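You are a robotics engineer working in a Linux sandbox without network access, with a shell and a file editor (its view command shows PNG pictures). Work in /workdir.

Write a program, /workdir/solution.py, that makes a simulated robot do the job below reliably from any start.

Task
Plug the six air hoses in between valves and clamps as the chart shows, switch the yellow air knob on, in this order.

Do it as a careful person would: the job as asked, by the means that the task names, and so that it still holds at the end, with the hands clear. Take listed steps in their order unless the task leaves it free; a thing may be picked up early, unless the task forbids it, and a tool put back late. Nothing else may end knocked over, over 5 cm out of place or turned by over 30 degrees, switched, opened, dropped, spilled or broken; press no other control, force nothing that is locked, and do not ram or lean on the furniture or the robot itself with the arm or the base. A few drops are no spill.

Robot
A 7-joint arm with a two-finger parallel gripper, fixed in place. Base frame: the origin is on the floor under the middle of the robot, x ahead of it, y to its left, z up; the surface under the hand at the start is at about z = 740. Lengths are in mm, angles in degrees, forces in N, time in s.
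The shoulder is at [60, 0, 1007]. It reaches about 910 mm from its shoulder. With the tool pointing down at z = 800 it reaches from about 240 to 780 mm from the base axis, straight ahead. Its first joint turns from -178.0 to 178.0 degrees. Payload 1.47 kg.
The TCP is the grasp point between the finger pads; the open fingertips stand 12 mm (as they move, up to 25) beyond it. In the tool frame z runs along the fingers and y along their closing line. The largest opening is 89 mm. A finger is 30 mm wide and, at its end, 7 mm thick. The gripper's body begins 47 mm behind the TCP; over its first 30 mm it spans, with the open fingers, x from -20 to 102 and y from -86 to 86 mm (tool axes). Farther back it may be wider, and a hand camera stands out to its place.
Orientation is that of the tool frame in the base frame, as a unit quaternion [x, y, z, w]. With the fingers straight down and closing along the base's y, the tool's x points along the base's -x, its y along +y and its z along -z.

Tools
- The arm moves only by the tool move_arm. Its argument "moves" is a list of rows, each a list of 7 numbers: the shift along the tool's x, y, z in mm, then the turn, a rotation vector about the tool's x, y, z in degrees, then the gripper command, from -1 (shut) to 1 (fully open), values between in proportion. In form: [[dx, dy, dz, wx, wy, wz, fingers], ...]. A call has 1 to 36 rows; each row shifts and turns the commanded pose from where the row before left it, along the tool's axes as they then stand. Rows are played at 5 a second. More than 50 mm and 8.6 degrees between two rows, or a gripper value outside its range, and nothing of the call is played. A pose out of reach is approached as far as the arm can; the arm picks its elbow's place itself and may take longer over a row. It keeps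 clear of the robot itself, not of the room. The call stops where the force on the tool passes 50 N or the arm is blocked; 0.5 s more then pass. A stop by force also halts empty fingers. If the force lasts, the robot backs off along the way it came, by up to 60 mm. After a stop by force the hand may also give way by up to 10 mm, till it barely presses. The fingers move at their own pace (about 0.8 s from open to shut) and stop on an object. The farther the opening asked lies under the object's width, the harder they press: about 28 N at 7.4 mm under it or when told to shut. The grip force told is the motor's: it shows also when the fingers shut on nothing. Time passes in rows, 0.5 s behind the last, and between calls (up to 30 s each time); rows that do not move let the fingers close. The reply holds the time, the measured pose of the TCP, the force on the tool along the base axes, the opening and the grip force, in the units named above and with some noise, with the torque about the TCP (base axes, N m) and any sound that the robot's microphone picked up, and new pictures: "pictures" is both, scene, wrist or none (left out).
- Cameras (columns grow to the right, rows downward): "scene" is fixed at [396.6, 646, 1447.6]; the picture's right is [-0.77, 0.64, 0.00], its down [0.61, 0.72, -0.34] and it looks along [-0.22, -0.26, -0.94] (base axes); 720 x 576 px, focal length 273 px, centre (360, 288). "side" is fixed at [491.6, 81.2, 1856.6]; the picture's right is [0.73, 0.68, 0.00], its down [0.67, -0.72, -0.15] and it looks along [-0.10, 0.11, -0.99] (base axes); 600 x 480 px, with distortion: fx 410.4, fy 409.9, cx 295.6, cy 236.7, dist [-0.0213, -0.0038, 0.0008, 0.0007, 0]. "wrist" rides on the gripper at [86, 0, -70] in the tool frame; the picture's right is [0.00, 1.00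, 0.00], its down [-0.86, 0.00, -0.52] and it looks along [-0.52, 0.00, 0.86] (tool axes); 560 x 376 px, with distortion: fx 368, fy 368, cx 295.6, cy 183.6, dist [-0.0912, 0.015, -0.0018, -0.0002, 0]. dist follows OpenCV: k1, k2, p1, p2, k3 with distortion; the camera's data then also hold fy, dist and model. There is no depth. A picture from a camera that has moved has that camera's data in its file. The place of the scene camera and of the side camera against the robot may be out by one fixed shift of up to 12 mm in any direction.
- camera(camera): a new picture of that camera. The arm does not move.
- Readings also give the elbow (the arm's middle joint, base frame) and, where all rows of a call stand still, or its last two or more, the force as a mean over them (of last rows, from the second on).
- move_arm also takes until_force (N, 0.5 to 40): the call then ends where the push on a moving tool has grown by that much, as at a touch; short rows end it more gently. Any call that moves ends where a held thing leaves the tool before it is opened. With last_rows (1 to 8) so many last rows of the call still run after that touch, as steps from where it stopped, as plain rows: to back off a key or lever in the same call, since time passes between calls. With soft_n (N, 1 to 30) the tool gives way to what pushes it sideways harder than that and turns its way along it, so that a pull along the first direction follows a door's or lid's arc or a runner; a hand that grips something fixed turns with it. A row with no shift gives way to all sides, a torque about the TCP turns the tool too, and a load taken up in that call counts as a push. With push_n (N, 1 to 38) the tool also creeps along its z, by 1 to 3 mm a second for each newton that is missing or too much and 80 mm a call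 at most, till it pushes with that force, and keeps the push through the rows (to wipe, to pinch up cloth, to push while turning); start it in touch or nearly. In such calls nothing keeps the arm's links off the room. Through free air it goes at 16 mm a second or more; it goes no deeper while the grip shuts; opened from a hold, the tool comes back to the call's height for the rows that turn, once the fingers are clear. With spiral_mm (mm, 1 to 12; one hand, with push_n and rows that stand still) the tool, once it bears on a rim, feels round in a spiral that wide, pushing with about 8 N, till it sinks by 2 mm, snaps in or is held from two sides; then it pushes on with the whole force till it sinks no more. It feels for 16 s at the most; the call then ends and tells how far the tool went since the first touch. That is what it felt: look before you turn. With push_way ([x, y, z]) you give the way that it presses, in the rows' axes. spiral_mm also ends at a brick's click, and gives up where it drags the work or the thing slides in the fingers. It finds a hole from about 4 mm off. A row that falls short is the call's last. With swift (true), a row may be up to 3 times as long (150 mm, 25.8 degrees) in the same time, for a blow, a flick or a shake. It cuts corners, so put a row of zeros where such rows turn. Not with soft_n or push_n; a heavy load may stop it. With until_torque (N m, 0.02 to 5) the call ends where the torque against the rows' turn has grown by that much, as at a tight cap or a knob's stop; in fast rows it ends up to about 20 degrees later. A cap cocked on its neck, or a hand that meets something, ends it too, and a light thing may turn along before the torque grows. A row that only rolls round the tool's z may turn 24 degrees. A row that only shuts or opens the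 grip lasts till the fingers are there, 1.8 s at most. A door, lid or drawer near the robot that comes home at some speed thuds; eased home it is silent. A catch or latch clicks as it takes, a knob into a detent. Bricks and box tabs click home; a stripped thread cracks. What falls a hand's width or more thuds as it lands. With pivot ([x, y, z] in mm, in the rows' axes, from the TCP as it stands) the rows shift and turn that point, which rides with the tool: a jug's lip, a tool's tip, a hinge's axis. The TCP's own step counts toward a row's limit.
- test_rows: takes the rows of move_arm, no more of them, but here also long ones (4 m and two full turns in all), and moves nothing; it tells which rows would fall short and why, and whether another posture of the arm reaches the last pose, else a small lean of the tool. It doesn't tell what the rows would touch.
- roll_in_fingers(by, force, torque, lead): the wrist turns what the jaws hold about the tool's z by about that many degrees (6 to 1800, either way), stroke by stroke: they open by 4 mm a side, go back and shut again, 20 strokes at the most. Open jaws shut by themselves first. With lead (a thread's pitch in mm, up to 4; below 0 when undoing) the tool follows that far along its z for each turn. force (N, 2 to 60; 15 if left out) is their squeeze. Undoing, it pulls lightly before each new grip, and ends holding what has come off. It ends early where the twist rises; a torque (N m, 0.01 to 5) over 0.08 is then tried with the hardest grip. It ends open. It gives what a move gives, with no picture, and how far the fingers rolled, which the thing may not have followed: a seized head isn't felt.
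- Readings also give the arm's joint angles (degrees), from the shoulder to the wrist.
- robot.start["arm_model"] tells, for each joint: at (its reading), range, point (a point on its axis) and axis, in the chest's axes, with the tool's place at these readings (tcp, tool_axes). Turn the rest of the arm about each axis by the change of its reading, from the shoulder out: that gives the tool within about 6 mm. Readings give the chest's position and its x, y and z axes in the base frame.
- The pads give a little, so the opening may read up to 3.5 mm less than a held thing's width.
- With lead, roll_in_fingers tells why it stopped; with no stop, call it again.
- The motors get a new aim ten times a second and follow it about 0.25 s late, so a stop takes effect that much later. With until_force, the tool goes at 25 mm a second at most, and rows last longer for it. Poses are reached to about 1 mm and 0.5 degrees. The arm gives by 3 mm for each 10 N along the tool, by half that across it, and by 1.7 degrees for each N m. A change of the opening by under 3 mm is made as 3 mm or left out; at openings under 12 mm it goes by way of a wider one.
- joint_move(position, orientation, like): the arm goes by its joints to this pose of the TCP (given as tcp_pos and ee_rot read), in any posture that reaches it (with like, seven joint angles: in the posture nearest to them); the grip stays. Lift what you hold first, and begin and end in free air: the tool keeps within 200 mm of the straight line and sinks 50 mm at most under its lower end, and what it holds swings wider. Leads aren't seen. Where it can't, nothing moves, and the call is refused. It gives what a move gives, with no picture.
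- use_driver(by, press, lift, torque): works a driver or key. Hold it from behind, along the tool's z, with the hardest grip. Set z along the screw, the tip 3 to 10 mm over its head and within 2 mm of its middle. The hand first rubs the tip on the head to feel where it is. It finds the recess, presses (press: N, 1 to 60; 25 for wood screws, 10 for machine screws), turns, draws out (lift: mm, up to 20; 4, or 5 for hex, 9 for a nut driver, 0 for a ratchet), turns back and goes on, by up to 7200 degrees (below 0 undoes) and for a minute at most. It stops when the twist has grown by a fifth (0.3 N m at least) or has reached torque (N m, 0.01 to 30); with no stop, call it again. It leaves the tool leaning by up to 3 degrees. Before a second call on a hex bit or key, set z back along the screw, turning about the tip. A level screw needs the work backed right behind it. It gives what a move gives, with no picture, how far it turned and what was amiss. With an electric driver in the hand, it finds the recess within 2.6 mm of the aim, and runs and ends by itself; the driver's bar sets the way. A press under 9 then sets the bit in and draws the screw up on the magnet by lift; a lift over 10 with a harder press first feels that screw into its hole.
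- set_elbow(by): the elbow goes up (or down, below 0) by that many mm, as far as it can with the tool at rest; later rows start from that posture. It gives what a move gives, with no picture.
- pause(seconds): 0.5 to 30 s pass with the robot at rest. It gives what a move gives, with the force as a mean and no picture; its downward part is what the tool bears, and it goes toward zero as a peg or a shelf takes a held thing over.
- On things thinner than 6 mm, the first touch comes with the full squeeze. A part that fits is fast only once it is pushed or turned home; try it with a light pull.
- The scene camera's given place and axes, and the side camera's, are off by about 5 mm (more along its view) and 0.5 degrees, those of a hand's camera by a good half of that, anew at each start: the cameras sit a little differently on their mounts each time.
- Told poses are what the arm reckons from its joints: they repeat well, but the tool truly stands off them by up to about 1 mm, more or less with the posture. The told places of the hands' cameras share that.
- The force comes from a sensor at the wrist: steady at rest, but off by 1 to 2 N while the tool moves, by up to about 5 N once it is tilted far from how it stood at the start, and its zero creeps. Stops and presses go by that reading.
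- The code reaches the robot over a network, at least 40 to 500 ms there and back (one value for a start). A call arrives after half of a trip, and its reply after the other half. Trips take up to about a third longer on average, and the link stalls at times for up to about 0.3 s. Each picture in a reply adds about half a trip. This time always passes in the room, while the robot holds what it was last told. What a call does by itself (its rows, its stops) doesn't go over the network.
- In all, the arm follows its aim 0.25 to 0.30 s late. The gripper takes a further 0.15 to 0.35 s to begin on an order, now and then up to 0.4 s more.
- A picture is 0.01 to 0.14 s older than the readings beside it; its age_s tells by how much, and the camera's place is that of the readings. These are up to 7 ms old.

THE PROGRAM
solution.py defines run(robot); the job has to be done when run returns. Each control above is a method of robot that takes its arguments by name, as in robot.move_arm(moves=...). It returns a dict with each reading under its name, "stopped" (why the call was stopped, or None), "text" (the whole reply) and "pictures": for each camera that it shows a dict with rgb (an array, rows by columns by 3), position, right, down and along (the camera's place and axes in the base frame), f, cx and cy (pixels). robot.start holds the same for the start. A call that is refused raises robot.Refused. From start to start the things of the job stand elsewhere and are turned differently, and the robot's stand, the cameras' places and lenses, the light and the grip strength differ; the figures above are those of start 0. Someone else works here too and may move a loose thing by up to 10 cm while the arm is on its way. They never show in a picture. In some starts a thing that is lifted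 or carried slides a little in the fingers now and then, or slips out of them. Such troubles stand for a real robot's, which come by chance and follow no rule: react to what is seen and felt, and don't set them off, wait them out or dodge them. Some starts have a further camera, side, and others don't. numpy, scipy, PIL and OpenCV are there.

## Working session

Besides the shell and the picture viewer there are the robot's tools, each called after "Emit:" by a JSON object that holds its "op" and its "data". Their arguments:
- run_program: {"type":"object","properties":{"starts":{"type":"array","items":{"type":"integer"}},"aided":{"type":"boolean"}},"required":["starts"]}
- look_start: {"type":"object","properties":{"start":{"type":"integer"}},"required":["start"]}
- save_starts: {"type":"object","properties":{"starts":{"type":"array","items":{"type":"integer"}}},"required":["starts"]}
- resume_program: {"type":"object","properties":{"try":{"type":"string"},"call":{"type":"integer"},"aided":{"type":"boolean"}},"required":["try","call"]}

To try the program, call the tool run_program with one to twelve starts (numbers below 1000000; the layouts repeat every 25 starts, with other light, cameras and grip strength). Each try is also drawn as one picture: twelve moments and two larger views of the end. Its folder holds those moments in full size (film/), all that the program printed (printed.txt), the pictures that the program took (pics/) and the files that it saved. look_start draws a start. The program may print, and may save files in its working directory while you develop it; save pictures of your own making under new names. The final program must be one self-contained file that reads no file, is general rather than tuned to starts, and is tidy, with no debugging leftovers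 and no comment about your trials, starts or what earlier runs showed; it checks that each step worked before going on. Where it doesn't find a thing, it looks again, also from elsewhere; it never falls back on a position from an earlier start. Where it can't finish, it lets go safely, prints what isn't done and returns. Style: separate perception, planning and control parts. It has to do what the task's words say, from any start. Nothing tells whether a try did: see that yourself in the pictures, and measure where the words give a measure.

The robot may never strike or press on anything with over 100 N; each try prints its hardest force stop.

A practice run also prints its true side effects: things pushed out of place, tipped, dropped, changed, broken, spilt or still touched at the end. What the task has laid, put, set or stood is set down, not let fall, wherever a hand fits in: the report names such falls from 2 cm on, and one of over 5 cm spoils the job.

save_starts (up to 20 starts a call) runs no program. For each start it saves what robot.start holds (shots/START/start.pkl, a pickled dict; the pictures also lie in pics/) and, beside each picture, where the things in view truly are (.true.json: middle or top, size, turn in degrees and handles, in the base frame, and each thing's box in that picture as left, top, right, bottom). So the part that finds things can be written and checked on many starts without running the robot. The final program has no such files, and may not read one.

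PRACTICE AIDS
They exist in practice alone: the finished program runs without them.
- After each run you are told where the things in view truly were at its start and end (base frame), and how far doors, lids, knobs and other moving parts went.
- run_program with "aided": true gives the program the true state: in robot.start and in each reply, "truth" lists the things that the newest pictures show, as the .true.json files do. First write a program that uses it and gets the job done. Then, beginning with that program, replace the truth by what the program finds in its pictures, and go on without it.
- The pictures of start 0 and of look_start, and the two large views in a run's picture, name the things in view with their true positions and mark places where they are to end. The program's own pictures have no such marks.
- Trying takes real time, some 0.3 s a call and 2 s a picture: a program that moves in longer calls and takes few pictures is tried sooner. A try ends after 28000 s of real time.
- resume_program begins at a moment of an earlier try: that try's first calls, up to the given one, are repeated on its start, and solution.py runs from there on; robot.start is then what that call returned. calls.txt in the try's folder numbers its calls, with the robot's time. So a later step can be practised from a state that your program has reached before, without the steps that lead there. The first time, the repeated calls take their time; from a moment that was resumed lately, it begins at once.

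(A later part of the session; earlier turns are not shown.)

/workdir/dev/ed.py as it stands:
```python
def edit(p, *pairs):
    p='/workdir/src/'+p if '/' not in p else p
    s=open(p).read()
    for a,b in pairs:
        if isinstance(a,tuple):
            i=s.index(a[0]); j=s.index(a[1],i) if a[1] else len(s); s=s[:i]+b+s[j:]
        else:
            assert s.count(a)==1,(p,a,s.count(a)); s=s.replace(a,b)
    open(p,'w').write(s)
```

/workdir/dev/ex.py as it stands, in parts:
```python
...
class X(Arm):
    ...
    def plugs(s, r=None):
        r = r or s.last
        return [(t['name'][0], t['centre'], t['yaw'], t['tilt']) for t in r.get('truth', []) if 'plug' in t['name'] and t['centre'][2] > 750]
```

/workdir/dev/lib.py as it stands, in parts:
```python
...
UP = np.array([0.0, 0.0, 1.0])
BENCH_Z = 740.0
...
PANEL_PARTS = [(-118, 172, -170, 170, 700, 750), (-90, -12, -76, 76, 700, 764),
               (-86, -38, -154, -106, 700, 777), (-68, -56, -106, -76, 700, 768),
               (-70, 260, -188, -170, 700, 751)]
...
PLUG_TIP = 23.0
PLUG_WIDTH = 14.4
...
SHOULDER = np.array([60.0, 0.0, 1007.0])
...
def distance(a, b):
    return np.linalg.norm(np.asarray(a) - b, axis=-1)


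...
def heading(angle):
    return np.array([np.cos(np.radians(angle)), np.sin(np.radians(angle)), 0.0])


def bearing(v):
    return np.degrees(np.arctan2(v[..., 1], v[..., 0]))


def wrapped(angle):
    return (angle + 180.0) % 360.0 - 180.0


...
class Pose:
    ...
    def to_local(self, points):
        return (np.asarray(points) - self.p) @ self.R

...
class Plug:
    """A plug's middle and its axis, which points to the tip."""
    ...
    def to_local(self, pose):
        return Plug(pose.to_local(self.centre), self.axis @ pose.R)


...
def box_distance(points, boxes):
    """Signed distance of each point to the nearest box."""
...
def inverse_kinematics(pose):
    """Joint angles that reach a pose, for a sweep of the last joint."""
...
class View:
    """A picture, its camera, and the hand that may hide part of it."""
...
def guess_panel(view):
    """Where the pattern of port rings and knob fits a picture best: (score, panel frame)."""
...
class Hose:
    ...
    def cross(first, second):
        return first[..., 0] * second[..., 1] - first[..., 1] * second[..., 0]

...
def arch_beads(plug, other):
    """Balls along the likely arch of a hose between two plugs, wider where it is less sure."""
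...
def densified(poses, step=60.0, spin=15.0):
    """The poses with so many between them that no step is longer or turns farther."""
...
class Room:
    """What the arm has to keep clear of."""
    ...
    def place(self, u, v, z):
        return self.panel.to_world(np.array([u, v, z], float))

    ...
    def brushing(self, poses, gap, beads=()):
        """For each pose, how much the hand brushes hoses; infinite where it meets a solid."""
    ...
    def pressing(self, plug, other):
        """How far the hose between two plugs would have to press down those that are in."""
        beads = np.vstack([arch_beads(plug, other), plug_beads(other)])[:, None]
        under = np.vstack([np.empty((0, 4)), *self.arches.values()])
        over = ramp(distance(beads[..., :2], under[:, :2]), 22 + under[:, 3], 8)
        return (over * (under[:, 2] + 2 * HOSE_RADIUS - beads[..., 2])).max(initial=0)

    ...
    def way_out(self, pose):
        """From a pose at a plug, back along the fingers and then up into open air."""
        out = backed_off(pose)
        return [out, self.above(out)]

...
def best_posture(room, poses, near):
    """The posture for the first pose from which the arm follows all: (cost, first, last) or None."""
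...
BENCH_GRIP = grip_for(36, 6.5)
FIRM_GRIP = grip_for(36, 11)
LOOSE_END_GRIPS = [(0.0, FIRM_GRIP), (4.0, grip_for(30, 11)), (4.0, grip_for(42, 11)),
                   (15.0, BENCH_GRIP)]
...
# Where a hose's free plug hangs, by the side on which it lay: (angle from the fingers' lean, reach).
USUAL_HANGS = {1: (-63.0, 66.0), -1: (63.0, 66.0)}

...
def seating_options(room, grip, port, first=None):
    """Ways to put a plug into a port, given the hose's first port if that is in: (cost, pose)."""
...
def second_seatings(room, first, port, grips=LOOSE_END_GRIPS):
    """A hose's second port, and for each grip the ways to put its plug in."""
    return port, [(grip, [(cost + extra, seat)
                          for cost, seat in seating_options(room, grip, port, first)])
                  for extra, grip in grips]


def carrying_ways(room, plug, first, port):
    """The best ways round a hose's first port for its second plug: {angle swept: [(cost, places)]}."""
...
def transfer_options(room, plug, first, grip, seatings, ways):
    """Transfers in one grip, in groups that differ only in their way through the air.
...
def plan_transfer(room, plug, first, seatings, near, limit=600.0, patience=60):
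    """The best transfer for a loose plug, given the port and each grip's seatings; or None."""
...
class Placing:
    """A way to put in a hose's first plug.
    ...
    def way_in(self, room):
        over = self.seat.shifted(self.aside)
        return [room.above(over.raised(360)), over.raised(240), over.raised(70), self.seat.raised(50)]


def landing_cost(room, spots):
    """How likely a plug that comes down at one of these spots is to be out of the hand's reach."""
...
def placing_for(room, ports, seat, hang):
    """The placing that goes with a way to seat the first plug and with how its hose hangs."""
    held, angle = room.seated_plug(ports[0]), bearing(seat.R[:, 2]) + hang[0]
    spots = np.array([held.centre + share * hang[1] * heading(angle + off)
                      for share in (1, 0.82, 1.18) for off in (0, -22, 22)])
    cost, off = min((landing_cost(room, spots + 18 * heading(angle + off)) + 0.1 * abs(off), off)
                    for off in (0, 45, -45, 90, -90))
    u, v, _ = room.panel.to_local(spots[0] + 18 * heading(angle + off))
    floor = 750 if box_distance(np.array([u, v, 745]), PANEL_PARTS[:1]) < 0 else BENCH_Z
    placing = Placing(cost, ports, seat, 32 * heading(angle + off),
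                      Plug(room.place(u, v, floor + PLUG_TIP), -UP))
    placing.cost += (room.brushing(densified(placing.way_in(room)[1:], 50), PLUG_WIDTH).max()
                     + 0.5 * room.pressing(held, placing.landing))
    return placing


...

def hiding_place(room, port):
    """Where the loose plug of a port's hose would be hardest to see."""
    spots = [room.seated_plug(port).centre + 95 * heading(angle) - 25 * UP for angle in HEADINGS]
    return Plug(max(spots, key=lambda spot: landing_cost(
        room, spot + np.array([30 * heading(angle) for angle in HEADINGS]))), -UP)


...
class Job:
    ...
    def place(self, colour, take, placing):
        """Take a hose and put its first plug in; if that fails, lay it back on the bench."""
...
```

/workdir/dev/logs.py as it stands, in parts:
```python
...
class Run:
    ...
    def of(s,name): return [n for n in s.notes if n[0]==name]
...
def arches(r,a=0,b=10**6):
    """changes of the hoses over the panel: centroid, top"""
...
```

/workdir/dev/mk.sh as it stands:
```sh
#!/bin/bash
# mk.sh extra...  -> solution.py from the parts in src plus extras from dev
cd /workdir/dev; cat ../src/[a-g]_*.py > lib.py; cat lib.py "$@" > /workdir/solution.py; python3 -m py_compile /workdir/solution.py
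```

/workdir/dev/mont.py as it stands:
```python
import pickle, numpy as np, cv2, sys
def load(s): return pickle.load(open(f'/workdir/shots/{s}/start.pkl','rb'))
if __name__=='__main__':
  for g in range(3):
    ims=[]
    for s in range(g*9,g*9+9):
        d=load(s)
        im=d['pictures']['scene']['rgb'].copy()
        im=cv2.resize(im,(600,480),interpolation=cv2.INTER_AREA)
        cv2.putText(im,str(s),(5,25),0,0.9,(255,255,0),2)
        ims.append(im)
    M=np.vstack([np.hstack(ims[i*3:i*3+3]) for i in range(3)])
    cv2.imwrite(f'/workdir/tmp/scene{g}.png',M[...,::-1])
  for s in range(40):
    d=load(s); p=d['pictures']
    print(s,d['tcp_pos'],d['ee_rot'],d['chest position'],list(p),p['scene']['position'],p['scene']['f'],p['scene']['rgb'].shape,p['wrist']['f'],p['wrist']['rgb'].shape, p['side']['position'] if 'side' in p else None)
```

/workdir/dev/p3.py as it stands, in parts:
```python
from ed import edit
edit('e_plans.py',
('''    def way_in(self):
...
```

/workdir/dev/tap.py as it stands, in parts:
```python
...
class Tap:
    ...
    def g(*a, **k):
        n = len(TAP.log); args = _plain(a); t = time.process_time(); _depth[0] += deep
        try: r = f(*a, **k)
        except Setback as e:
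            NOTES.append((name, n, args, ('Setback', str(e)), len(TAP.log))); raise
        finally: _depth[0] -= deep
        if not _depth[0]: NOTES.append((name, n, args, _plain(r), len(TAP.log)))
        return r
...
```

```bash
cd /workdir; cat src/c_things.py
```

```text
# Marks by which a plug is known: (station, offset across, what shows there, weight).
PLUG_MARKS = ([(5, side, "brass", 1.0) for side in (-4.5, 0, 4.5)]
              + [(13, 0, "brass", 1.5), (19, 0, "brass", 1.0), (-9, 0, "brass", -2.0),
                 (29, 0, "brass", -1.0), (17, -8, "brass", -1.0), (17, 8, "brass", -1.0)]
              + [(s, side, "hose", 0.7) for s in (-4, -10, -16) for side in (-4.5, 0, 4.5)]
              + [(-27, 0, "hose", 0.7), (-36, 0, "hose", 0.7), (6, 0, "hose", -1.0),
                 (-32, -8, "hose", -0.5), (-32, 8, "hose", -0.5)])


def plug_likeness(view, colour, centres, axes):
    """How much the picture looks like a plug at each of these centres and axes, up to 1."""
    sideways = unit(np.cross(axes, centres - view.eye.p))
    nearer = np.cross(axes, sideways)
    score = 0
    for station, offset, what, weight in PLUG_MARKS:
        radius = sum(part[2] for part in PLUG_PARTS if part[0] <= station < part[1])
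        bulge = np.sqrt(max(radius ** 2 - offset ** 2, 0))
        marks = centres + station * axes + offset * sideways + bulge * nearer
        score = score + weight * view.sample(view.maps[colour if what == "hose" else what], marks)
    return score / sum(max(mark[3], 0) for mark in PLUG_MARKS)


def plug_image(eye, rays, plug, softness):
    """The shares of brass and of hose colour that a plug gives along rays from the eye."""
    lean = rays @ plug.axis
    slant = np.sqrt(np.maximum(1 - lean ** 2, 1e-4))
    towards = plug.centre - eye
    miss = np.abs(np.cross(rays, plug.axis) @ towards) / slant
    station = (lean * (rays @ towards) - towards @ plug.axis) / slant ** 2
    brass, hose = np.zeros(len(rays)), np.zeros(len(rays))
    for first, last, radius, is_brass in PLUG_PARTS[::-1 if lean.mean() > 0 else 1]:
        bulge = np.sqrt(np.maximum(radius ** 2 - miss ** 2, 0)) * np.abs(lean)
        beyond = (np.abs(station - (first + last) / 2) - (last - first) / 2) * slant - bulge
        cover = ramp(np.maximum(miss - radius, beyond), softness, -softness)
        hidden = cover * (ramp(miss, radius + softness, radius - softness) > 0)
        brass = np.maximum(brass, cover) if is_brass else brass * (1 - hidden)
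        hose = hose * (1 - hidden) if is_brass else np.maximum(hose, cover)
    return brass, hose


def plug_patch(view, colour, plug, panel):
    """Rays round a plug in a picture, what they show, and whether that says anything of it."""
    ends = view.project(plug.at(np.array([-30.0, 22.0])))
    scale = view.focal[0] / distance(plug.centre, view.eye.p)
    mask = np.zeros(view.rgb.shape[:2], np.uint8)
    cv2.line(mask, *map(tuple, np.round(ends).astype(int).tolist()), 1, max(int(24 * scale), 3))
    rows, columns = np.nonzero(mask * view.unhidden)
    stride = max(int(scale / 1.2), 1)
    picked = (rows % stride == 0) & (columns % stride == 0)
    rows, columns = rows[picked], columns[picked]
    if len(rows) < 20:
        return None
    rays = view.rays(np.column_stack([columns, rows]))
    reach = distance(plug.centre, view.eye.p)
    free = box_range(panel, PANEL_PARTS, view.eye.p, rays) > reach - 8
    return rays, [(view.maps[what][rows, columns],
                   free & ~np.isfinite(box_range(panel, PAINTED[what], view.eye.p, rays)))
                  for what in ("brass", colour)], max(1.2 / scale, 0.8)


def fit_plug(views, colour, plug, panel, firmness=(0.02, 0.02, 0.02, 0.01, 0.01), frame=np.eye(3)):
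    """Refine a plug by its outline in pictures; returns it and how well it fits, up to 1.

    The plug is held to its first place along the frame's axes, and to its first axis sideways and
    upwards, with the given firmness.
    """
    swing = np.array(across(plug.axis, frame[:, 2]))

    def moved(x):
        return Plug(plug.centre + frame @ x[:3], unit(plug.axis + np.radians(x[3:]) @ swing))

    def pairs(x, blur):
        return [(shown[usable], seen[usable]) for view, (rays, layers, softness) in patches
                for shown, (seen, usable) in zip(
                    plug_image(view.eye.p, rays, moved(x), softness * blur), layers)]

    def misfit(x, blur):
        return np.concatenate([shown - seen for shown, seen in pairs(x, blur)] + [x * firmness])

    x = np.zeros(5)
    for blur in (2.5, 1.0):
        patches = [(view, patch) for view in views
                   if (patch := plug_patch(view, colour, moved(x), panel))]
        if not patches:
            return plug, 0.0
        x = least_squares(misfit, x, args=(blur,), diff_step=None, x_scale=1.0, max_nfev=12,
                          ftol=1e-4).x
    shown, seen = (np.concatenate(side) for side in zip(*pairs(x, 1.0)))
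    return moved(x), float(np.minimum(shown, seen).sum() / (shown.sum() + 20))


def pinched(plug):
    """A plug in the tool's frame, once the pads have centred it."""
    return Plug(plug.centre * [1, 0, 1], unit(plug.axis * [1, 0, 1]))


def fit_held_plug(view, colour, grip, panel):
    """How a plug lies in the fingers, and how well that fits the picture."""
    sight = unit(grip.centre - LENS_PLACE)
    frame = view.hand.R @ np.column_stack([sight, np.cross([0, 1, 0], sight), [0, 1, 0]])
    plug, fit = fit_plug([view], colour, grip.to_world(view.hand), panel, (2, 0.05, 2, 1, 2), frame)
    return plug.to_local(view.hand), fit


def distinct(centres, axes, scores, least, most):
    """The best of many guesses at plugs, none of which overlaps a better one."""
    stations, found = np.linspace(-14, 14, 8), []
    spines = centres[:, None] + stations[:, None] * axes[:, None]
    left = np.nonzero(scores > least)[0]
    while len(left) and len(found) < most:
        best = left[scores[left].argmax()]
        found.append(Plug(centres[best], axes[best]))
        left = left[distance(spines[left, :, None], spines[best]).min(axis=(1, 2)) > 7]
    return found


def bright_pixels(image, stride):
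    rows, columns = np.nonzero(image[::stride, ::stride] > 0.6)
    return np.column_stack([columns, rows]) * stride


def guess_lying_plugs(view, colour, panel):
    """Centres, axes and likeness of plugs that may lie where a picture shows brass."""
    pixels = bright_pixels(view.maps["brass"], max(int(500 / (view.eye.p[2] - BENCH_Z)), 1))
    rays = view.rays(pixels) if len(pixels) else np.empty((0, 3))
    collars = view.eye.p + rays * ((panel.p[2] + LYING_Z - view.eye.p[2]) / rays[:, 2:])
    local = panel.to_local(collars)
    collars = collars[(rays[:, 2] < 0) & (local[:, 0] > BENCH_FRONT - 20)
                      & (box_distance(local, PAINTED["brass"]) > 15)][:3000]
    ways = np.array([heading(angle) for angle in range(0, 360, 5)])
    axes = np.tile(ways, (len(collars), 1))
    centres = np.repeat(collars, len(ways), axis=0) - 5 * axes
    return centres, axes, plug_likeness(view, colour, centres, axes)


def find_lying_plugs(views, colour, panel):
    """The plugs of a colour that lie on the bench."""
    guesses = zip(*(guess_lying_plugs(view, colour, panel) for view in views))
    return distinct(*map(np.concatenate, guesses), 0.6, 8)


def common_places(views, images, panel, zone):
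    """Places in a zone that are bright in the images of two views."""
    heights = panel.p[2] + np.arange(LYING_Z - 2, 1000, 2.0)
    places = [np.empty((0, 3))]
    for (view, image), (other, its_image) in itertools.combinations(zip(views, images), 2):
        pixels = bright_pixels(image, 2)
        if len(pixels):
            rays = view.rays(pixels[::len(pixels) // 2000 + 1])[:, None]
            points = view.eye.p + rays * (heights[:, None] - view.eye.p[2]) / rays[..., 2:]
            places.append(points[other.sample(cv2.dilate(its_image, None), points) > 0.5])
    places = np.unique(np.round(np.vstack(places) / 3), axis=0) * 3
    local = panel.to_local(places)
    places = places[(box_distance(local, PANEL_PARTS) > 2) & (box_distance(local, [zone]) < 0)]
    return places[::len(places) // 800 + 1]


def plug_hints(views, colour, panel, seated, zone):
    """Places where a loose plug may have its collar or its thick sleeve, and that part's station."""
    rims = [(u - 6, u + 6, v - 6, v + 6, z, z + 7) for u, v, z in (PORTS[port] for port in seated)]
    brass = [view.maps["brass"] * (view.outline(panel, PAINTED["brass"] + rims) == 0)
             for view in views]
    disc = cv2.getStructuringElement(cv2.MORPH_ELLIPSE, (9, 9))
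    thick = [cv2.erode(view.maps[colour], disc) for view in views]
    collars, sleeves = (common_places(views, images, panel, zone) for images in (brass, thick))
    return np.vstack([collars, sleeves]), np.repeat([6.0, -9.0], [len(collars), len(sleeves)])


def find_loose_plugs(views, colour, panel, seated, zone, on_bench=True):
    """The plugs of a colour in a zone but in no port, from pictures from different sides.

    Those that lie flat on the bench may be left out. Returns (sureness, plug), the surest first.
    """
    homes = np.reshape([PORTS[port] + SEATED_HEIGHT * UP for port in seated], (-1, 3))

    def possible(centres, axes):
        middles, ends = panel.to_local(centres), panel.to_local(centres + 12 * axes)
        return ((distance(middles[..., None, :], homes).min(axis=-1, initial=99) > 14)
                & (box_distance(ends, PANEL_PARTS) > -5) & (ends[..., 2] > BENCH_Z)
                & (on_bench | (middles[..., 2] > LYING_Z + 9) | (axes[..., 2] < -0.4)))

    def likeness(centres, axes):
        each = [plug_likeness(view, colour, centres, axes) for view in views]
        return np.sort(each, axis=0)[-2:].mean(axis=0)

    places, stations = plug_hints(views, colour, panel, seated, zone)
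    ways = np.array([np.sin(tilt) * heading(angle) - np.cos(tilt) * UP
                     for tilt in np.radians(np.arange(0.1, 140, 10))
                     for angle in np.arange(0, 360, 10 / np.sin(tilt))])
    axes = np.tile(ways, (len(places), 1))
    centres = (places[:, None] - stations[:, None, None] * ways).reshape(-1, 3)
    for station in (-30, -15):
        kept = sum(view.sample(view.maps[colour], centres + station * axes) > 0.5 for view in views) > 1
        centres, axes = centres[kept], axes[kept]
    kept = possible(centres, axes)
    centres, axes, found = centres[kept], axes[kept], []
    for guess in distinct(centres, axes, likeness(centres, axes), 0.55, 7):
        plug, fit = fit_plug(views, colour, guess, panel)
        sureness = (fit + likeness(plug.centre, plug.axis)) / 2
        if (min(fit, sureness) > 0.6 and possible(plug.centre, plug.axis)
                and all(distance(plug.centre, other.centre) > 8 for _, other in found)):
            found.append((sureness, plug))
    return sorted(found, key=lambda pair: -pair[0])


def shows_no_plug(view, plug):
    """Whether a picture shows that a plug which should be here is not."""
    spine = plug.at(np.linspace(-30, -12, 10))
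    coloured = cv2.dilate(np.maximum(view.maps["red"], view.maps["blue"]), None)
    return view.sample(view.unhidden, spine).min() > 0.9 and view.sample(coloured, spine).mean() < 0.4


def knob_angle(view, panel):
    """Where the knob's mark points in the panel's frame (0 is off, 90 on); None if it is hidden."""
    angles = np.arange(-180, 180, 2)
    marks = np.array([[KNOB + radius * heading(angle) + offset * heading(angle + 90)
                       for radius in range(7, 17) for offset in (-3.6, 0, 3.6)]
                      for angle in angles])
    shine = np.log(view.sample(view.rgb, panel.to_world(marks))[..., 0] + 8)
    left, middle, right = np.median(shine.reshape(len(angles), -1, 3), axis=1).T
    contrast = cv2.blur(np.minimum(left, right) - middle, (1, 3))[:, 0]
    return float(angles[contrast.argmax()]) if contrast.max() > 0.1 else None


@dataclass
class Hose:
    """A hose: its plugs, its middle line from the first on, and where others cross it.

    Its side is 1 where the other leg belongs on the left, looking along the first plug; else -1.
    Where its own legs cross, hooked tells how clearly the first lies under the other (or over it,
    below 0).
    """
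    plugs: tuple
    line: np.ndarray
    side: int
    crossed: list = ()
    hooked: float = 0.0

    def reversed(self):
        return Hose(self.plugs[::-1], self.line[::-1], -self.side,
                    [(len(self.line) - 1 - place, above) for place, above in self.crossed],
                    -self.hooked)

    @property
    def untwisted(self):
        """Whether it lies as an open U, so that it is known how it will hang."""
        half = len(self.line) // 2
        return (len(self.plugs) == 2
                and distance(self.line[:half - 6, None], self.line[half + 6:]).min() > 18)


def bend_side(line):
    return -1 if wrapped(np.diff(bearing(np.diff(line, axis=0)))).sum() > 0 else 1


def hose_ridges(view, colour):
    """An image that is brightest along the middle of hoses, and middling behind the fingers."""
    shine = view.rgb[..., 0 if colour == "red" else 2]
    solid = view.maps[colour] > 0.9
    level = np.percentile(shine[solid], 70) if solid.any() else 255.0
    ridges = cv2.GaussianBlur(view.maps[colour] * np.minimum(shine / level, 1), (0, 0), 1.0)
    return np.where(view.unhidden > 0, ridges, 0.45).astype(np.float32)


def trace_leg(ridges, plug, height, sense):
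    """Likely courses of a hose from a plug to the top of its bend: (scores, lines, bearings)."""
    step = HOSE_LENGTH / 2 / len(HOSE_BENDS)
    lines = np.append(plug.at(-PLUG_TIP)[:2], height)[None, None]
    bearings, scores = np.array([bearing(-plug.axis)]), np.zeros(1)
    choices = np.array([-20, -12, -7, -3.5, -1.5, 0, 1.5, 3.5, 7, 12, 20])
    for k, usual in enumerate(sense * HOSE_BENDS):
        parent = np.repeat(np.arange(len(lines)), len(choices))
        extra = np.tile(choices, len(lines))
        onward = bearings[parent] + usual + extra
        way = np.column_stack([np.cos(np.radians(onward)), np.sin(np.radians(onward)), 0 * extra])
        place = lines[parent, -1] + step * way
        total = (scores[parent] + ridges(place) + ridges(place - step / 2 * way)
                 - (0.015 if k > 1 else 0.002) * np.abs(extra) * np.minimum(np.abs(extra), 10))
        order = np.argsort(-total)[:1500]
        cells = np.round(place[order, :2] / 1.5) @ [1e6, 1e3] + np.round(onward[order] / 4)
        best = order[np.sort(np.unique(cells, return_index=True)[1])[:250]]
        lines = np.concatenate([lines[parent[best]], place[best, None]], axis=1)
        bearings, scores = onward[best], total[best]
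    return scores, lines, bearings


def join_legs(leg, other):
    """The best whole line from two sets of legs that bend towards each other, and its score."""
    (worth, lines, ways), (other_worth, other_lines, other_ways) = leg, other
    apart = distance(lines[:, None, -1], other_lines[:, -1])
    kink = np.abs(wrapped(ways[:, None] - other_ways + 180))
    total = (worth[:, None] + other_worth - 0.6 * np.maximum(apart - 5, 0)
             - 0.1 * np.maximum(kink - 15, 0))
    a, b = np.unravel_index(total.argmax(), total.shape)
    top = (lines[a, -1] + other_lines[b, -1]) / 2
    return total[a, b], np.vstack([lines[a, :-1], top, other_lines[b, -2::-1]])


def trace_hoses(views, colour, plugs, panel):
    """Pair plugs by following their hoses to where they meet."""
    images, height = [hose_ridges(view, colour) for view in views], panel.p[2] + BENCH_Z + 4

    def ridges(points):
        return np.max([view.sample(image, points) for view, image in zip(views, images)], axis=0)

    legs = [{sense: trace_leg(ridges, plug, height, sense) for sense in (1, -1)} for plug in plugs]
    joined = {(i, j): max((join_legs(legs[i][sense], legs[j][-sense]) for sense in (1, -1)),
                          key=lambda join: join[0])
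              for i, j in itertools.combinations(range(len(plugs)), 2)}
    sets = [pairs for count in range(4) for pairs in itertools.combinations(joined, count)
            if len(set(sum(pairs, ()))) == 2 * count]
    best = max(sets, key=lambda pairs: sum(joined[pair][0] - 55 for pair in pairs))
    return [Hose((plugs[i], plugs[j]), joined[i, j][1], bend_side(joined[i, j][1]))
            for i, j in best]


def crossings(line, other):
    """Where two lines cross, as fractional places in each."""
    a, b = line[:-1, None, :2], other[None, :-1, :2]
    da, db = np.diff(line, axis=0)[:, None, :2], np.diff(other, axis=0)[None, :, :2]

    def cross(first, second):
        return first[..., 0] * second[..., 1] - first[..., 1] * second[..., 0]

    s, t = cross(b - a, db) / (cross(da, db) + 1e-9), cross(b - a, da) / (cross(da, db) + 1e-9)
    return [(i + s[i, j], j + t[i, j])
            for i, j in zip(*np.nonzero((s >= 0) & (s < 1) & (t >= 0) & (t < 1)))]


def along_line(line, places):
    return np.stack([np.interp(places, np.arange(len(line)), part) for part in line.T], axis=-1)


def shading_break(view, colour, line, place):
    """How sharply the shading changes along a hose near a place; the upper hose's does not."""
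    points = along_line(line, place + np.linspace(-2.2, 2.2, 41)) + 3 * UP
    sideways = np.cross(unit(np.gradient(points, axis=0)), UP)
    band = points[:, None] + sideways[:, None] * np.linspace(-1.5, 1.5, 5)[:, None]
    shine = np.log(view.sample(view.rgb, band)[..., 0 if colour == "red" else 2] + 5)
    return float(np.abs(shine[4:] - shine[:-4]).mean())


def overlaps(views, colour, line, other):
    """Where another line crosses one: (place, how clearly this one is on top, or below 0 under)."""
    found = []
    for place, its in crossings(line, other):
        around = along_line(line, place + np.arange(-2, 3))
        view = max(views, key=lambda view: view.sample(view.unhidden, around).sum())
        found.append((place, np.log(shading_break(view, colour, other, its)
                                    / shading_break(view, colour, line, place))))
    return found


def find_hoses(views, colour, panel):
    """The hoses of a colour on the bench, and all plugs seen there."""
    plugs = find_lying_plugs(views, colour, panel)
    hoses = trace_hoses(views, colour, plugs, panel)
    for hose in hoses:
        hose.crossed = [crossing for other in hoses if other is not hose
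                        for crossing in overlaps(views, colour, hose.line, other.line)]
        legs = np.array_split(hose.line, 2)
        hose.hooked = -sum(above for _, above in overlaps(views, colour, *legs))
    return hoses, plugs
```

```bash
cd /workdir/dev; ./mk.sh tap.py; cat t27.py; cat t6.py; python3 t27.py '030*' | head -70
```

```text
from logs import *
import glob,os,sys
rows=[]
for d in sorted(glob.glob('/workdir/runs/'+sys.argv[1])):
    r=Run(os.path.basename(d)); out=[]
    for n in r.of('place'):
        take,pl=n[2][2:4]
        f=[m for m in r.of('plan_transfer') if m[1]>=n[4]]
        if not f or n[3] is not None or not take.from_bench: continue
        side=take.hose.side; home=r.P.to_world(PORTS[pl.ports[0]]); psi=bearing(pl.seat.R[:,2])
        def pol(v): return -side*wrapped(bearing(v)-psi),np.hypot(*v[:2])
        p=f[0][2][1]
        rows.append((*pol(pl.aside)[:1],*pol(pl.landing.centre-home),*pol(p.centre-home),pl.cost,f[0][3].cost if f[0][3] else 999))
        if pl.ports[0] in(('3','red'),('C','red')) or rows[-1][-1]>150: print(r.name,pl.ports[0],side,round(bearing(pl.seat.R[:,2]@r.P.R)),np.round(rows[-1]),r.P.to_local(pl.landing.centre),r.P.to_local(p.centre))
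a=np.array(rows)
for k in np.unique(a[:,0].round()): 
    b=a[a[:,0].round()==k]; print(k,len(b),np.median(b,0),np.std(b,0))
import sys,time
from lib import *
from mont import load
ORDER=[('1','B','blue'),('2','A','blue'),('1','B','red'),('2','A','red'),('3','C','blue'),('3','C','red')]
def psi(room,p): return wrapped(bearing(p.R[:,2]@room.panel.R))
for s in map(int,sys.argv[1:]):
    st=load(s); vs={k:View(p) for k,p in st['pictures'].items()}
    P=max((guess_panel(v) for v in vs.values()),key=lambda g:g[0])[1]
    room=Room(P,[v.eye.p for k,v in vs.items() if k!='wrist']); q=np.array(st['joint angles'])
    print('== start',s,'robot at',P.to_local(SHOULDER).round())
    for valve,clamp,colour in ORDER:
            ports=((valve,colour),(clamp,colour)); t=time.time()
            best=plan_placings(room,ports,q); print(valve,clamp,colour,'%.1fs'%(time.time()-t))
            for side,pl in best.items():
                room.seated.add(pl.ports[0]); room.loose_arches[0]=arch_beads(room.seated_plug(pl.ports[0]),pl.landing); t=time.time()
                r=plan_transfer(room,pl.landing,pl.ports[0],second_seatings(room,*pl.ports),q)
                print('  %2d %s cost %.0f psi %.0f land %s'%(side,pl.ports[0][0],pl.cost,psi(room,pl.seat),P.to_local(pl.landing.centre)[:2].round()),end=' ')
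                if r: print('| cost %.0f slant %.0f psi %.0f>%.0f spin %.0f via %s'%(r.cost,np.degrees(np.arcsin(r.grip.axis[0])),psi(room,r.take),psi(room,r.seat),r.yaws[1]-r.yaws[0],P.to_local(r.places[6]).round()),'%.1fs'%(time.time()-t))
                else: print('NO SECOND')
                room.seated.remove(pl.ports[0]); room.loose_arches={}
            room.seated.update(ports); room.arches[ports]=arch_beads(*map(room.seated_plug,ports))
    k=plan_knob(room,0,q); print('knob',k and ((k[0][0].R.T@P.R)[[0,2]].round(2).tolist(),k[1].round()))
030_start10 ('1', 'red') -1 15 [ 63.  63.  84.  46.  66. 190. 187.] [-52.5 130.2 773. ] [-37.9 106.1 773.1]
030_start10 ('3', 'red') -1 75 [108.  72.  80.  73.  71. 452. 273.] [-137.    -4.8  763. ] [-130.   -10.9  763.2]
030_start11 ('3', 'red') -1 90 [108.  72.  80.  74.  66. 237. 102.] [-145.9  -23.6  763. ] [-133.4  -29.5  763.3]
030_start12 ('2', 'red') -1 90 [108.  72.  80.  71.  63. 348. 235.] [-145.9   24.4  763. ] [-129.6   20.9  763.7]
030_start12 ('3', 'red') -1 90 [108.  72.  80.  79.  69. 220.  97.] [-145.9  -23.6  763. ] [-137.8  -35.3  762.8]
030_start14 ('3', 'red') -1 75 [108.  72.  80.  77.  68. 448. 279.] [-137.    -4.8  763. ] [-130.1  -16.   762.6]
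030_start15 ('C', 'blue') 1 -15 [ 63.  63.  84.  15.  77. 110. 150.] [  50.5 -194.2  763. ] [  99.4 -150.9  774. ]
030_start15 ('3', 'red') -1 90 [108.  72.  80.  83.  59. 224. 999.] [-145.9  -23.6  763. ] [-128.8  -41.   762.6]
030_start16 ('A', 'blue') -1 -15 [108.  72.  80. -66.  40. 158. 999.] [ 76.2 179.  763. ] [ 38.9  72.6 770.2]
030_start18 ('3', 'red') -1 75 [108.  72.  80.  82.  72. 269. 101.] [-137.    -4.8  763. ] [-136.3  -19.2  762.8]
030_start19 ('3', 'red') -1 90 [108.  72.  80.  79.  73. 221.  97.] [-145.9  -23.6  763. ] [-141.7  -33.5  763.1]
18.0 1 [18.  53.8 79.8 65.  67.5 82.6 79.5] [0. 0. 0. 0. 0. 0. 0.]
63.0 19 [ 63.   63.   84.   73.5  72.2 120.2  85.1] [ 0.   0.   0.  14.9  9.6 32.2 30.9]
108.0 22 [108.   72.2  79.8  75.6  69.2 171.6 109.5] [  0.    0.    0.   29.9   8.   88.7 255.6]
153.0 2 [153.   78.3  68.4  94.5  83.2 138.7  61.7] [0.  0.  0.  2.2 4.2 2.5 3.8]
```

```bash
cd /workdir/dev; cp -r ../src /workdir/src_030; cat > e1.py <<'EOF'
from ed import edit
edit('c_things.py',('''                and distance(self.line[:half - 6, None], self.line[half + 6:]).min() > 18)
''','''                and distance(self.line[:half - 6, None], self.line[half + 6:]).min() > 18)

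    @property
    def warp(self):
        """By how much a lasting bend keeps it from the side on which it should hang."""
        plug = self.plugs[0]
        aside = self.side * (self.line.mean(axis=0) - plug.centre) @ np.cross(UP, plug.axis)
        return max(14 - aside, 0.0) * self.untwisted
'''))
edit('e_plans.py',
('USUAL_HANGS = {1: (-63.0, 66.0), -1: (63.0, 66.0)}','USUAL_HANGS = {1: (-71.0, 67.0), -1: (71.0, 67.0)}'),
(('    cost, off = min((landing_cost(room, spots + 18','def hiding_place'),'''    cost, off = min((0.6 * landing_cost(room, spots + 6 * heading(angle + off)) + 0.1 * abs(off)
                     + 0.4 * landing_cost(room, spots + 30 * heading(angle + off)), off)
                    for off in (0, 45, -45, 90, -90))
    u, v, _ = room.panel.to_local(spots[0] + 6 * heading(angle + off))
    floor = 750 if box_distance(np.array([u, v, 745]), PANEL_PARTS[:1]) < 0 else BENCH_Z
    placing = Placing(cost, ports, seat, 32 * heading(angle + off),
                      Plug(room.place(u, v, floor + PLUG_TIP), -UP))
    placing.cost += (room.brushing(densified(placing.way_in(room)[1:], 50), PLUG_WIDTH).max()
                     + 0.5 * room.pressing(held, placing.landing))
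    return placing


def plan_placings(room, ports, grip, hangs, near):
    """The best placing for each of some ways in which the hose may hang, under the same keys."""
    seconds = {order: second_seatings(room, *order, LOOSE_END_GRIPS[:1])
               for order in (ports, ports[::-1])}
    firsts = [(cost, order, seat) for order in seconds
              for cost, seat in seating_options(room, grip, order[0])]
    best = {}
    for key, hang in hangs.items():
        options, limit = [], 600
        for cost, order, seat in firsts:
            options.append(placing_for(room, order, seat, hang))
            options[-1].cost += cost
        for placing in sorted(options, key=lambda option: option.cost)[:16]:
            path = placing.way_in(room) + [placing.seat] + room.way_out(placing.seat)
            if placing.cost + 50 < limit and (found := best_posture(room, path, near)):
                rest = plan_transfer(room, placing.landing, placing.ports[0],
                                     seconds[placing.ports], found[2], limit - placing.cost, 15)
                if rest:
                    placing.cost, placing.posture = placing.cost + rest.cost, found[1]
                    best[key], limit = placing, placing.cost
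    return best


'''))
EOF
python3 e1.py; ./mk.sh tap.py; cat > t6.py <<'EOF'
import sys,time
from lib import *
from mont import load
ORDER=[('1','B','blue'),('2','A','blue'),('1','B','red'),('2','A','red'),('3','C','blue'),('3','C','red')]
def psi(room,p): return wrapped(bearing(p.R[:,2]@room.panel.R))
for s in map(int,sys.argv[1:]):
    st=load(s); vs={k:View(p) for k,p in st['pictures'].items()}
    P=max((guess_panel(v) for v in vs.values()),key=lambda g:g[0])[1]
    room=Room(P,[v.eye.p for k,v in vs.items() if k!='wrist']); q=np.array(st['joint angles'])
    print('== start',s,'robot at',P.to_local(SHOULDER).round())
    for valve,clamp,colour in ORDER:
            ports=((valve,colour),(clamp,colour)); t=time.time()
            best=plan_placings(room,ports,BENCH_GRIP,USUAL_HANGS,q); print(valve,clamp,colour[0],'%2.0fs'%(time.time()-t),end='')
            for side,pl in best.items():
                print(' | %2d %s cost %3.0f psi %4.0f land %s'%(side,pl.ports[0][0],pl.cost,psi(room,pl.seat),P.to_local(pl.landing.centre)[:2].round()),end=' ')
            print()
            room.seated.update(ports); room.arches[ports]=arch_beads(*map(room.seated_plug,ports))
EOF
(python3 t6.py 10 14 > /tmp/a.txt & python3 t6.py 15 16 > /tmp/b.txt; wait); cat /tmp/a.txt /tmp/b.txt
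```

```text
== start 10 robot at [-585.   54. 1007.]
1 B b 10s | -1 1 cost 361 psi  -15 land [  0. 107.] 
2 A b 13s |  1 2 cost 521 psi  105 land [20. 42.] 
1 B r 12s |  1 1 cost 214 psi  -90 land [-139.   24.]  | -1 1 cost 204 psi    0 land [-46. 117.] 
2 A r  3s | -1 2 cost 159 psi   90 land [-139.   24.] 
3 C b  5s |  1 C cost 117 psi  -15 land [  38. -185.]  | -1 C cost 420 psi   15 land [ 32. -45.] 
3 C r  9s | -1 3 cost 441 psi   75 land [-131.  -12.] 
== start 14 robot at [-523.  173. 1007.]
1 B b  7s |  1 1 cost 196 psi -150 land [-87.  96.]  | -1 1 cost 150 psi   45 land [-64. 114.] 
2 A b  5s |  1 A cost 101 psi -120 land [-36. 130.]  | -1 A cost 144 psi  -15 land [ 74. 173.] 
1 B r  9s |  1 1 cost 207 psi  -90 land [-139.   24.]  | -1 1 cost 191 psi   30 land [-84. 120.] 
2 A r  3s | -1 2 cost 158 psi   90 land [-139.   24.] 
3 C b  5s |  1 C cost 121 psi  -15 land [  38. -185.]  | -1 C cost 415 psi   15 land [ 32. -45.] 
3 C r  7s | -1 3 cost 424 psi   90 land [-139.  -24.] 
== start 15 robot at [-526.   -0. 1007.]
1 B b  8s |  1 1 cost 189 psi  135 land [ -8. 111.]  | -1 1 cost 170 psi   60 land [-80. 103.] 
2 A b  4s |  1 A cost 176 psi  -90 land [-32.  96.]  | -1 A cost 146 psi  -15 land [ 74. 173.] 
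1 B r 12s |  1 1 cost 178 psi  -90 land [-139.   24.]  | -1 1 cost 196 psi    0 land [-46. 117.] 
2 A r  3s | -1 2 cost 155 psi   90 land [-139.   24.] 
3 C b  3s |  1 C cost 108 psi  -15 land [  38. -185.]  | -1 3 cost 235 psi  135 land [-98. -80.] 
3 C r  6s |  1 3 cost 445 psi  -30 land [ -89. -113.]  | -1 3 cost 228 psi   90 land [-139.  -24.] 
== start 16 robot at [-532.    6. 1007.]
1 B b  8s |  1 1 cost 191 psi  135 land [ -8. 111.]  | -1 1 cost 169 psi   60 land [-80. 103.] 
2 A b  4s |  1 A cost 171 psi  -90 land [-32.  96.]  | -1 A cost 147 psi  -15 land [ 74. 173.] 
1 B r 13s |  1 1 cost 176 psi  -90 land [-139.   24.]  | -1 1 cost 197 psi    0 land [-46. 117.] 
2 A r  3s | -1 2 cost 154 psi   90 land [-139.   24.] 
3 C b  3s |  1 C cost 107 psi  -15 land [  38. -185.]  | -1 3 cost 240 psi  135 land [-98. -80.] 
3 C r  6s |  1 3 cost 452 psi  -30 land [ -89. -113.]  | -1 3 cost 226 psi   90 land [-139.  -24.] 
```

```bash
cd /workdir/dev; cat > t28.py <<'EOF'
from logs import *
import sys,time
def psi(room,p): return wrapped(bearing(p.R[:,2]@room.panel.R))
def show(room,best):
    for side,pl in best.items():
        print(' | %2d %s cost %3.0f psi %4.0f land %s'%(side,pl.ports[0][0],pl.cost,psi(room,pl.seat),room.panel.to_local(pl.landing.centre)[:2].round()),end=' ')
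    print()
for name in sys.argv[1:]:
    r=Run(name); print(name,r.P.to_local(SHOULDER).round())
    for n in r.of('plan_placings'):
        room,ports,grip,hangs,near=n[2]
        if set(hangs)!={1,-1}: continue
        print(ports[0],'old',end=''); show(room,n[3])
        print(ports[0],'new',end=''); show(room,plan_placings(room,ports,BENCH_GRIP,USUAL_HANGS,near))
EOF
python3 t28.py 030_start10
```

```text
030_start10 [-575.   60. 1008.]
('1', 'blue') old | -1 1 cost 141 psi   45 land [-58. 128.]  |  1 1 cost 208 psi  120 land [-11. 113.] 
('1', 'blue') new | -1 1 cost 189 psi   60 land [-80. 103.] 
('2', 'blue') old | -1 A cost 159 psi  -15 land [ 76. 179.]  |  1 A cost 193 psi  -90 land [-34.  98.] 
('2', 'blue') new |  1 A cost 172 psi  -90 land [-32.  96.]  | -1 A cost 163 psi  -15 land [ 74. 173.] 
('1', 'red') old | -1 1 cost 190 psi   15 land [-53. 130.]  |  1 1 cost 216 psi  -90 land [-146.   24.] 
('1', 'red') new |  1 1 cost 211 psi  -90 land [-139.   24.]  | -1 1 cost 202 psi    0 land [-46. 117.] 
('2', 'red') old | -1 2 cost 158 psi   90 land [-146.   24.] 
('2', 'red') new | -1 2 cost 156 psi   90 land [-139.   24.] 
('3', 'blue') old |  1 C cost 125 psi  -15 land [  50. -194.] 
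('3', 'blue') new |  1 C cost 120 psi  -15 land [  38. -185.]  | -1 C cost 416 psi   15 land [ 32. -45.] 
('3', 'red') old | -1 3 cost 452 psi   75 land [-137.   -5.] 
('3', 'red') new | -1 3 cost 438 psi   75 land [-131.  -12.] 
```

```bash
cd /workdir/dev; python3 - <<'EOF'
from ed import edit
edit('e_plans.py',('for placing in sorted(options, key=lambda option: option.cost)[:16]:','for placing in sorted(options, key=lambda option: option.cost):'))
EOF
./mk.sh tap.py; (python3 t6.py 10 14 > /tmp/a.txt & python3 t28.py 030_start10 > /tmp/b.txt; wait); cat /tmp/a.txt; grep new /tmp/b.txt
```

```text
== start 10 robot at [-585.   54. 1007.]
1 B b 13s |  1 1 cost 335 psi   90 land [29. 75.]  | -1 B cost 324 psi  -15 land [74. 61.] 
2 A b 14s |  1 2 cost 521 psi  105 land [20. 42.] 
1 B r 13s |  1 1 cost 214 psi  -90 land [-139.   24.]  | -1 1 cost 204 psi    0 land [-46. 117.] 
2 A r  3s | -1 2 cost 159 psi   90 land [-139.   24.] 
3 C b  5s |  1 C cost 117 psi  -15 land [  38. -185.]  | -1 C cost 420 psi   15 land [ 32. -45.] 
3 C r  8s | -1 3 cost 441 psi   75 land [-131.  -12.] 
== start 14 robot at [-523.  173. 1007.]
1 B b  6s |  1 1 cost 196 psi -150 land [-87.  96.]  | -1 1 cost 150 psi   45 land [-64. 114.] 
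2 A b  5s |  1 A cost 101 psi -120 land [-36. 130.]  | -1 A cost 144 psi  -15 land [ 74. 173.] 
1 B r  9s |  1 1 cost 207 psi  -90 land [-139.   24.]  | -1 1 cost 191 psi   30 land [-84. 120.] 
2 A r  3s | -1 2 cost 158 psi   90 land [-139.   24.] 
3 C b  5s |  1 C cost 121 psi  -15 land [  38. -185.]  | -1 C cost 415 psi   15 land [ 32. -45.] 
3 C r  7s | -1 3 cost 424 psi   90 land [-139.  -24.] 
('1', 'blue') new |  1 1 cost 334 psi   90 land [29. 75.]  | -1 1 cost 189 psi   60 land [-80. 103.] 
('2', 'blue') new |  1 A cost 172 psi  -90 land [-32.  96.]  | -1 A cost 163 psi  -15 land [ 74. 173.] 
('1', 'red') new |  1 1 cost 211 psi  -90 land [-139.   24.]  | -1 1 cost 202 psi    0 land [-46. 117.] 
('2', 'red') new | -1 2 cost 156 psi   90 land [-139.   24.] 
('3', 'blue') new |  1 C cost 120 psi  -15 land [  38. -185.]  | -1 C cost 416 psi   15 land [ 32. -45.] 
('3', 'red') new | -1 3 cost 438 psi   75 land [-131.  -12.] 
```

```bash
cd /workdir/dev; cat > t29.py <<'EOF'
from logs import *
from mont import load
import lib
def psi(room,p): return wrapped(bearing(p.R[:,2]@room.panel.R))
st=load(10); vs={k:View(p) for k,p in st['pictures'].items()}
P=max((guess_panel(v) for v in vs.values()),key=lambda g:g[0])[1]
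r=Run('030_start10'); print(P.p,r.P.p,bearing(P.R[:,0]),bearing(r.P.R[:,0]))
for PP in (P,r.P):
    room=Room(PP,[v.eye.p for k,v in vs.items() if k!='wrist']); q=np.array(st['joint angles'])
    ports=(('1','blue'),('B','blue'))
    for cost,seat in seating_options(room,BENCH_GRIP,ports[0]):
        pl=placing_for(room,ports,seat,USUAL_HANGS[-1])
        if pl.cost+cost<200:
            path=pl.way_in(room)+[seat]+room.way_out(seat); f=best_posture(room,path,q)
            print(round(psi(room,seat)),round(cost),round(pl.cost),f and round(f[0]),[len(inverse_kinematics(p)) for p in path],PP.to_local(path[0].p))
            if f:
                rest=plan_transfer(room,pl.landing,ports[0],second_seatings(room,*ports,LOOSE_END_GRIPS[:1]),f[2],600,15); print('   rest',rest and rest.cost, PP.to_local(pl.landing.centre))
    print([(round(c),round(psi(room,s))) for c,s in second_seatings(room,*ports,LOOSE_END_GRIPS[:1])[1][0][1]])
EOF
python3 t29.py
```

```text
[512. 376.   0.] [507.6 365.5  -0.6] 44.999999999954994 45.155965594718126
0 12 57 27 [137, 147, 235, 224, 303, 256, 256] [ -82.6   58.4 1184.8]
   rest None [-15.9 113.3 773. ]
15 11 24 37 [125, 144, 205, 199, 247, 218, 218] [ -72.6   66.9 1184.8]
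   rest None [-31.3 119.4 773. ]
30 1 7 60 [116, 135, 171, 170, 186, 180, 180] [ -55.7   69.3 1184.8]
   rest None [-45.9 119.7 773. ]
45 0 22 49 [110, 149, 163, 160, 167, 166, 166] [ -60.4   62.4 1184.8]
   rest None [-64.  113.6 773. ]
60 0 53 47 [118, 142, 151, 138, 135, 142, 142] [ -63.2   54.6 1184.8]
   rest None [-79.9 103.1 773. ]
75 0 91 47 [99, 111, 120, 113, 114, 115, 115] [ -43.4   59.8 1184.8]
   rest None [-88.7  91.4 773. ]
90 0 137 47 [84, 116, 106, 77, 69, 77, 77] [ -46.    56.4 1184.8]
   rest None [-98.   75.2 773. ]
105 0 171 None [44, 107, 81, 75, 67, 68, 68] [ -58.7   30.6 1184.8]
-30 1 157 20 [126, 136, 177, 185, 220, 185, 185] [ -70.6   82.3 1184.8]
   rest None [ 14.6  96.5 773. ]
-15 3 101 27 [132, 135, 212, 226, 353, 237, 237] [ -78.2   71.2 1184.8]
   rest 257.9597445143241 [  0.5 106.9 773. ]
[(418, 0), (183, 15), (59, 30), (47, 45), (36, 60), (27, 75), (19, 90), (20, 105), (55, -120), (60, -105), (153, -90), (430, -75), (450, -60), (450, -45), (450, -30), (450, -15)]
0 18 57 26 [148, 149, 235, 236, 305, 262, 262] [ -82.6   58.4 1184.8]
   rest None [-15.9 113.3 773. ]
15 9 24 37 [141, 146, 213, 207, 251, 226, 226] [ -72.6   66.9 1184.8]
   rest None [-31.3 119.4 773. ]
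30 0 7 60 [126, 140, 174, 171, 198, 180, 180] [ -55.7   69.3 1184.8]
   rest None [-45.9 119.7 773. ]
45 0 22 49 [125, 152, 167, 165, 175, 163, 163] [ -60.4   62.4 1184.8]
   rest None [-64.  113.6 773. ]
60 0 53 46 [125, 142, 152, 144, 144, 149, 149] [ -63.2   54.6 1184.8]
   rest 130.04660479040348 [-79.9 103.1 773. ]
75 0 91 46 [109, 115, 124, 116, 114, 112, 112] [ -43.4   59.8 1184.8]
   rest None [-88.7  91.4 773. ]
90 0 137 46 [89, 117, 104, 89, 98, 79, 79] [ -46.    56.4 1184.8]
   rest None [-98.   75.2 773. ]
105 0 171 None [56, 114, 82, 72, 65, 71, 71] [ -58.7   30.6 1184.8]
-30 14 157 20 [129, 135, 181, 193, 232, 190, 190] [ -70.6   82.3 1184.8]
   rest None [ 14.6  96.5 773. ]
-15 5 101 27 [141, 139, 219, 233, 344, 236, 236] [ -78.2   71.2 1184.8]
   rest 263.1645082690401 [  0.5 106.9 773. ]
[(418, 0), (186, 15), (59, 30), (47, 45), (36, 60), (27, 75), (19, 90), (24, 105), (52, -120), (58, -105), (153, -90), (430, -75), (450, -60), (450, -45), (450, -30), (450, -15)]
```

```bash
cd /workdir/dev; cat > t29.py <<'EOF'
from logs import *
from mont import load
import lib,time
def psi(room,p): return wrapped(bearing(p.R[:,2]@room.panel.R))
st=load(10); vs={k:View(p) for k,p in st['pictures'].items()}
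P=max((guess_panel(v) for v in vs.values()),key=lambda g:g[0])[1]
r=Run('030_start10')
for PP in (P,):
    room=Room(PP,[v.eye.p for k,v in vs.items() if k!='wrist']); q=np.array(st['joint angles'])
    ports=(('1','blue'),('B','blue')); sec=second_seatings(room,*ports,LOOSE_END_GRIPS[:1])
    for cost,seat in seating_options(room,BENCH_GRIP,ports[0]):
        pl=placing_for(room,ports,seat,USUAL_HANGS[-1])
        if pl.cost+cost<100:
            path=pl.way_in(room)+[seat]+room.way_out(seat); f=best_posture(room,path,q)
            print(round(psi(room,seat)),round(cost),round(pl.cost),f and round(f[0]),PP.to_local(pl.landing.centre),end=' ')
            for pat in (15,60,300):
                t=time.time(); rest=plan_transfer(room,pl.landing,ports[0],sec,f[2],600,pat); print('|',rest and (round(rest.cost),np.round(np.array(rest.yaws)-45)),'%.1fs'%(time.time()-t),end=' ')
            print()
            if round(psi(room,seat))==30:
                ways=carrying_ways(room,pl.landing,*ports)
                gs=sorted(transfer_options(room,pl.landing,ports[0],FIRM_GRIP,sec[1][0][1],ways),key=lambda g:g[0].cost)
                for g in gs[:24]:
                    o=g[0]; path=room.way_out(o.take)[::-1]+o.path()+room.way_out(o.seat)
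                    print('     ',round(o.cost),np.round(np.array(o.yaws)-45),[len(inverse_kinematics(p)) for p in path], best_posture(room,path,q) is not None)
EOF
python3 t29.py
```

```text
0 12 57 27 [-15.9 113.3 773. ] | None 1.1s | (127, array([270., 255.])) 1.2s | (127, array([270., 255.])) 1.2s 
15 11 24 37 [-31.3 119.4 773. ] | None 1.0s | (130, array([285., 255.])) 2.1s | (130, array([285., 255.])) 2.3s 
30 1 7 60 [-45.9 119.7 773. ] | None 1.1s | (135, array([300., 255.])) 3.5s | (135, array([300., 255.])) 3.7s 
      83 [270. 105.] [74, 74, 75, 82, 77, 82, 0, 0, 0, 0, 0, 0, 0, 0, 0, 54, 45, 0, 60] False
      83 [255. 105.] [75, 74, 69, 82, 75, 53, 0, 0, 0, 0, 0, 0, 0, 0, 0, 54, 45, 0, 60] False
      83 [270.  90.] [74, 74, 75, 82, 81, 74, 0, 0, 0, 0, 0, 0, 0, 0, 56, 61, 56, 57, 57] False
      84 [255.  90.] [75, 74, 69, 82, 73, 41, 0, 0, 0, 0, 0, 0, 0, 0, 54, 61, 56, 57, 57] False
      84 [285. 105.] [121, 118, 119, 121, 79, 73, 64, 0, 0, 0, 0, 0, 0, 0, 0, 54, 45, 0, 60] False
      87 [285.  90.] [121, 118, 119, 121, 83, 76, 53, 0, 0, 0, 0, 0, 0, 0, 51, 61, 56, 57, 57] False
      88 [240. 105.] [74, 69, 62, 76, 65, 0, 0, 0, 0, 0, 0, 0, 0, 0, 0, 54, 45, 0, 60] False
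      88 [240.  90.] [74, 69, 62, 76, 72, 0, 0, 0, 0, 0, 0, 0, 0, 0, 58, 61, 56, 57, 57] False
      89 [300. 105.] [143, 142, 140, 139, 110, 79, 72, 0, 0, 0, 0, 0, 0, 0, 0, 54, 45, 0, 60] False
      92 [255.  75.] [75, 74, 69, 82, 82, 0, 0, 0, 0, 0, 0, 0, 0, 52, 58, 70, 64, 71, 71] False
      93 [300.  90.] [143, 142, 140, 139, 106, 76, 74, 0, 0, 0, 0, 0, 0, 0, 51, 61, 56, 57, 57] False
      93 [225. 105.] [70, 0, 57, 75, 0, 0, 0, 0, 0, 0, 0, 0, 0, 0, 0, 54, 45, 0, 60] False
      94 [225.  90.] [70, 0, 57, 75, 0, 0, 0, 0, 0, 0, 0, 0, 0, 0, 62, 61, 56, 57, 57] False
      95 [270.  75.] [74, 74, 75, 82, 79, 70, 0, 0, 0, 0, 0, 0, 0, 48, 55, 70, 64, 71, 71] False
      96 [ -45. -255.] [158, 159, 163, 157, 132, 81, 74, 65, 0, 0, 0, 0, 0, 0, 0, 54, 45, 0, 60] False
      97 [240.  75.] [74, 69, 62, 76, 67, 0, 0, 0, 0, 0, 0, 0, 0, 55, 58, 70, 64, 71, 71] False
      99 [285.  75.] [121, 118, 119, 121, 81, 67, 0, 0, 0, 0, 0, 0, 0, 46, 54, 70, 64, 71, 71] False
      100 [ -45. -270.] [158, 159, 163, 157, 130, 82, 74, 47, 0, 0, 0, 0, 0, 0, 45, 61, 56, 57, 57] False
      100 [270. 450.] [74, 74, 75, 82, 130, 149, 185, 201, 257, 254, 208, 168, 146, 112, 71, 61, 56, 57, 57] False
      101 [285. 465.] [121, 118, 119, 121, 144, 175, 186, 242, 265, 226, 177, 160, 132, 76, 64, 54, 45, 0, 60] False
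      101 [285. 450.] [121, 118, 119, 121, 145, 168, 190, 224, 239, 241, 196, 169, 141, 109, 75, 61, 56, 57, 57] False
      103 [225.  75.] [70, 0, 57, 75, 0, 0, 0, 0, 0, 0, 0, 0, 33, 59, 62, 70, 64, 71, 71] False
      103 [270. 465.] [74, 74, 75, 82, 134, 154, 186, 213, 270, 241, 187, 163, 134, 77, 68, 54, 45, 0, 60] False
      103 [300. 465.] [143, 142, 140, 139, 159, 193, 218, 248, 257, 208, 171, 151, 120, 75, 66, 54, 45, 0, 60] False
45 0 22 49 [-64.  113.6 773. ] | None 1.1s | None 3.6s | (138, array([ -45., -105.])) 4.5s 
60 0 53 47 [-79.9 103.1 773. ] | None 1.1s | (137, array([15., 90.])) 3.6s | (137, array([15., 90.])) 3.5s 
75 0 91 47 [-88.7  91.4 773. ] | None 1.0s | (168, array([300., 405.])) 3.7s | (152, array([ -45., -105.])) 3.7s 
```

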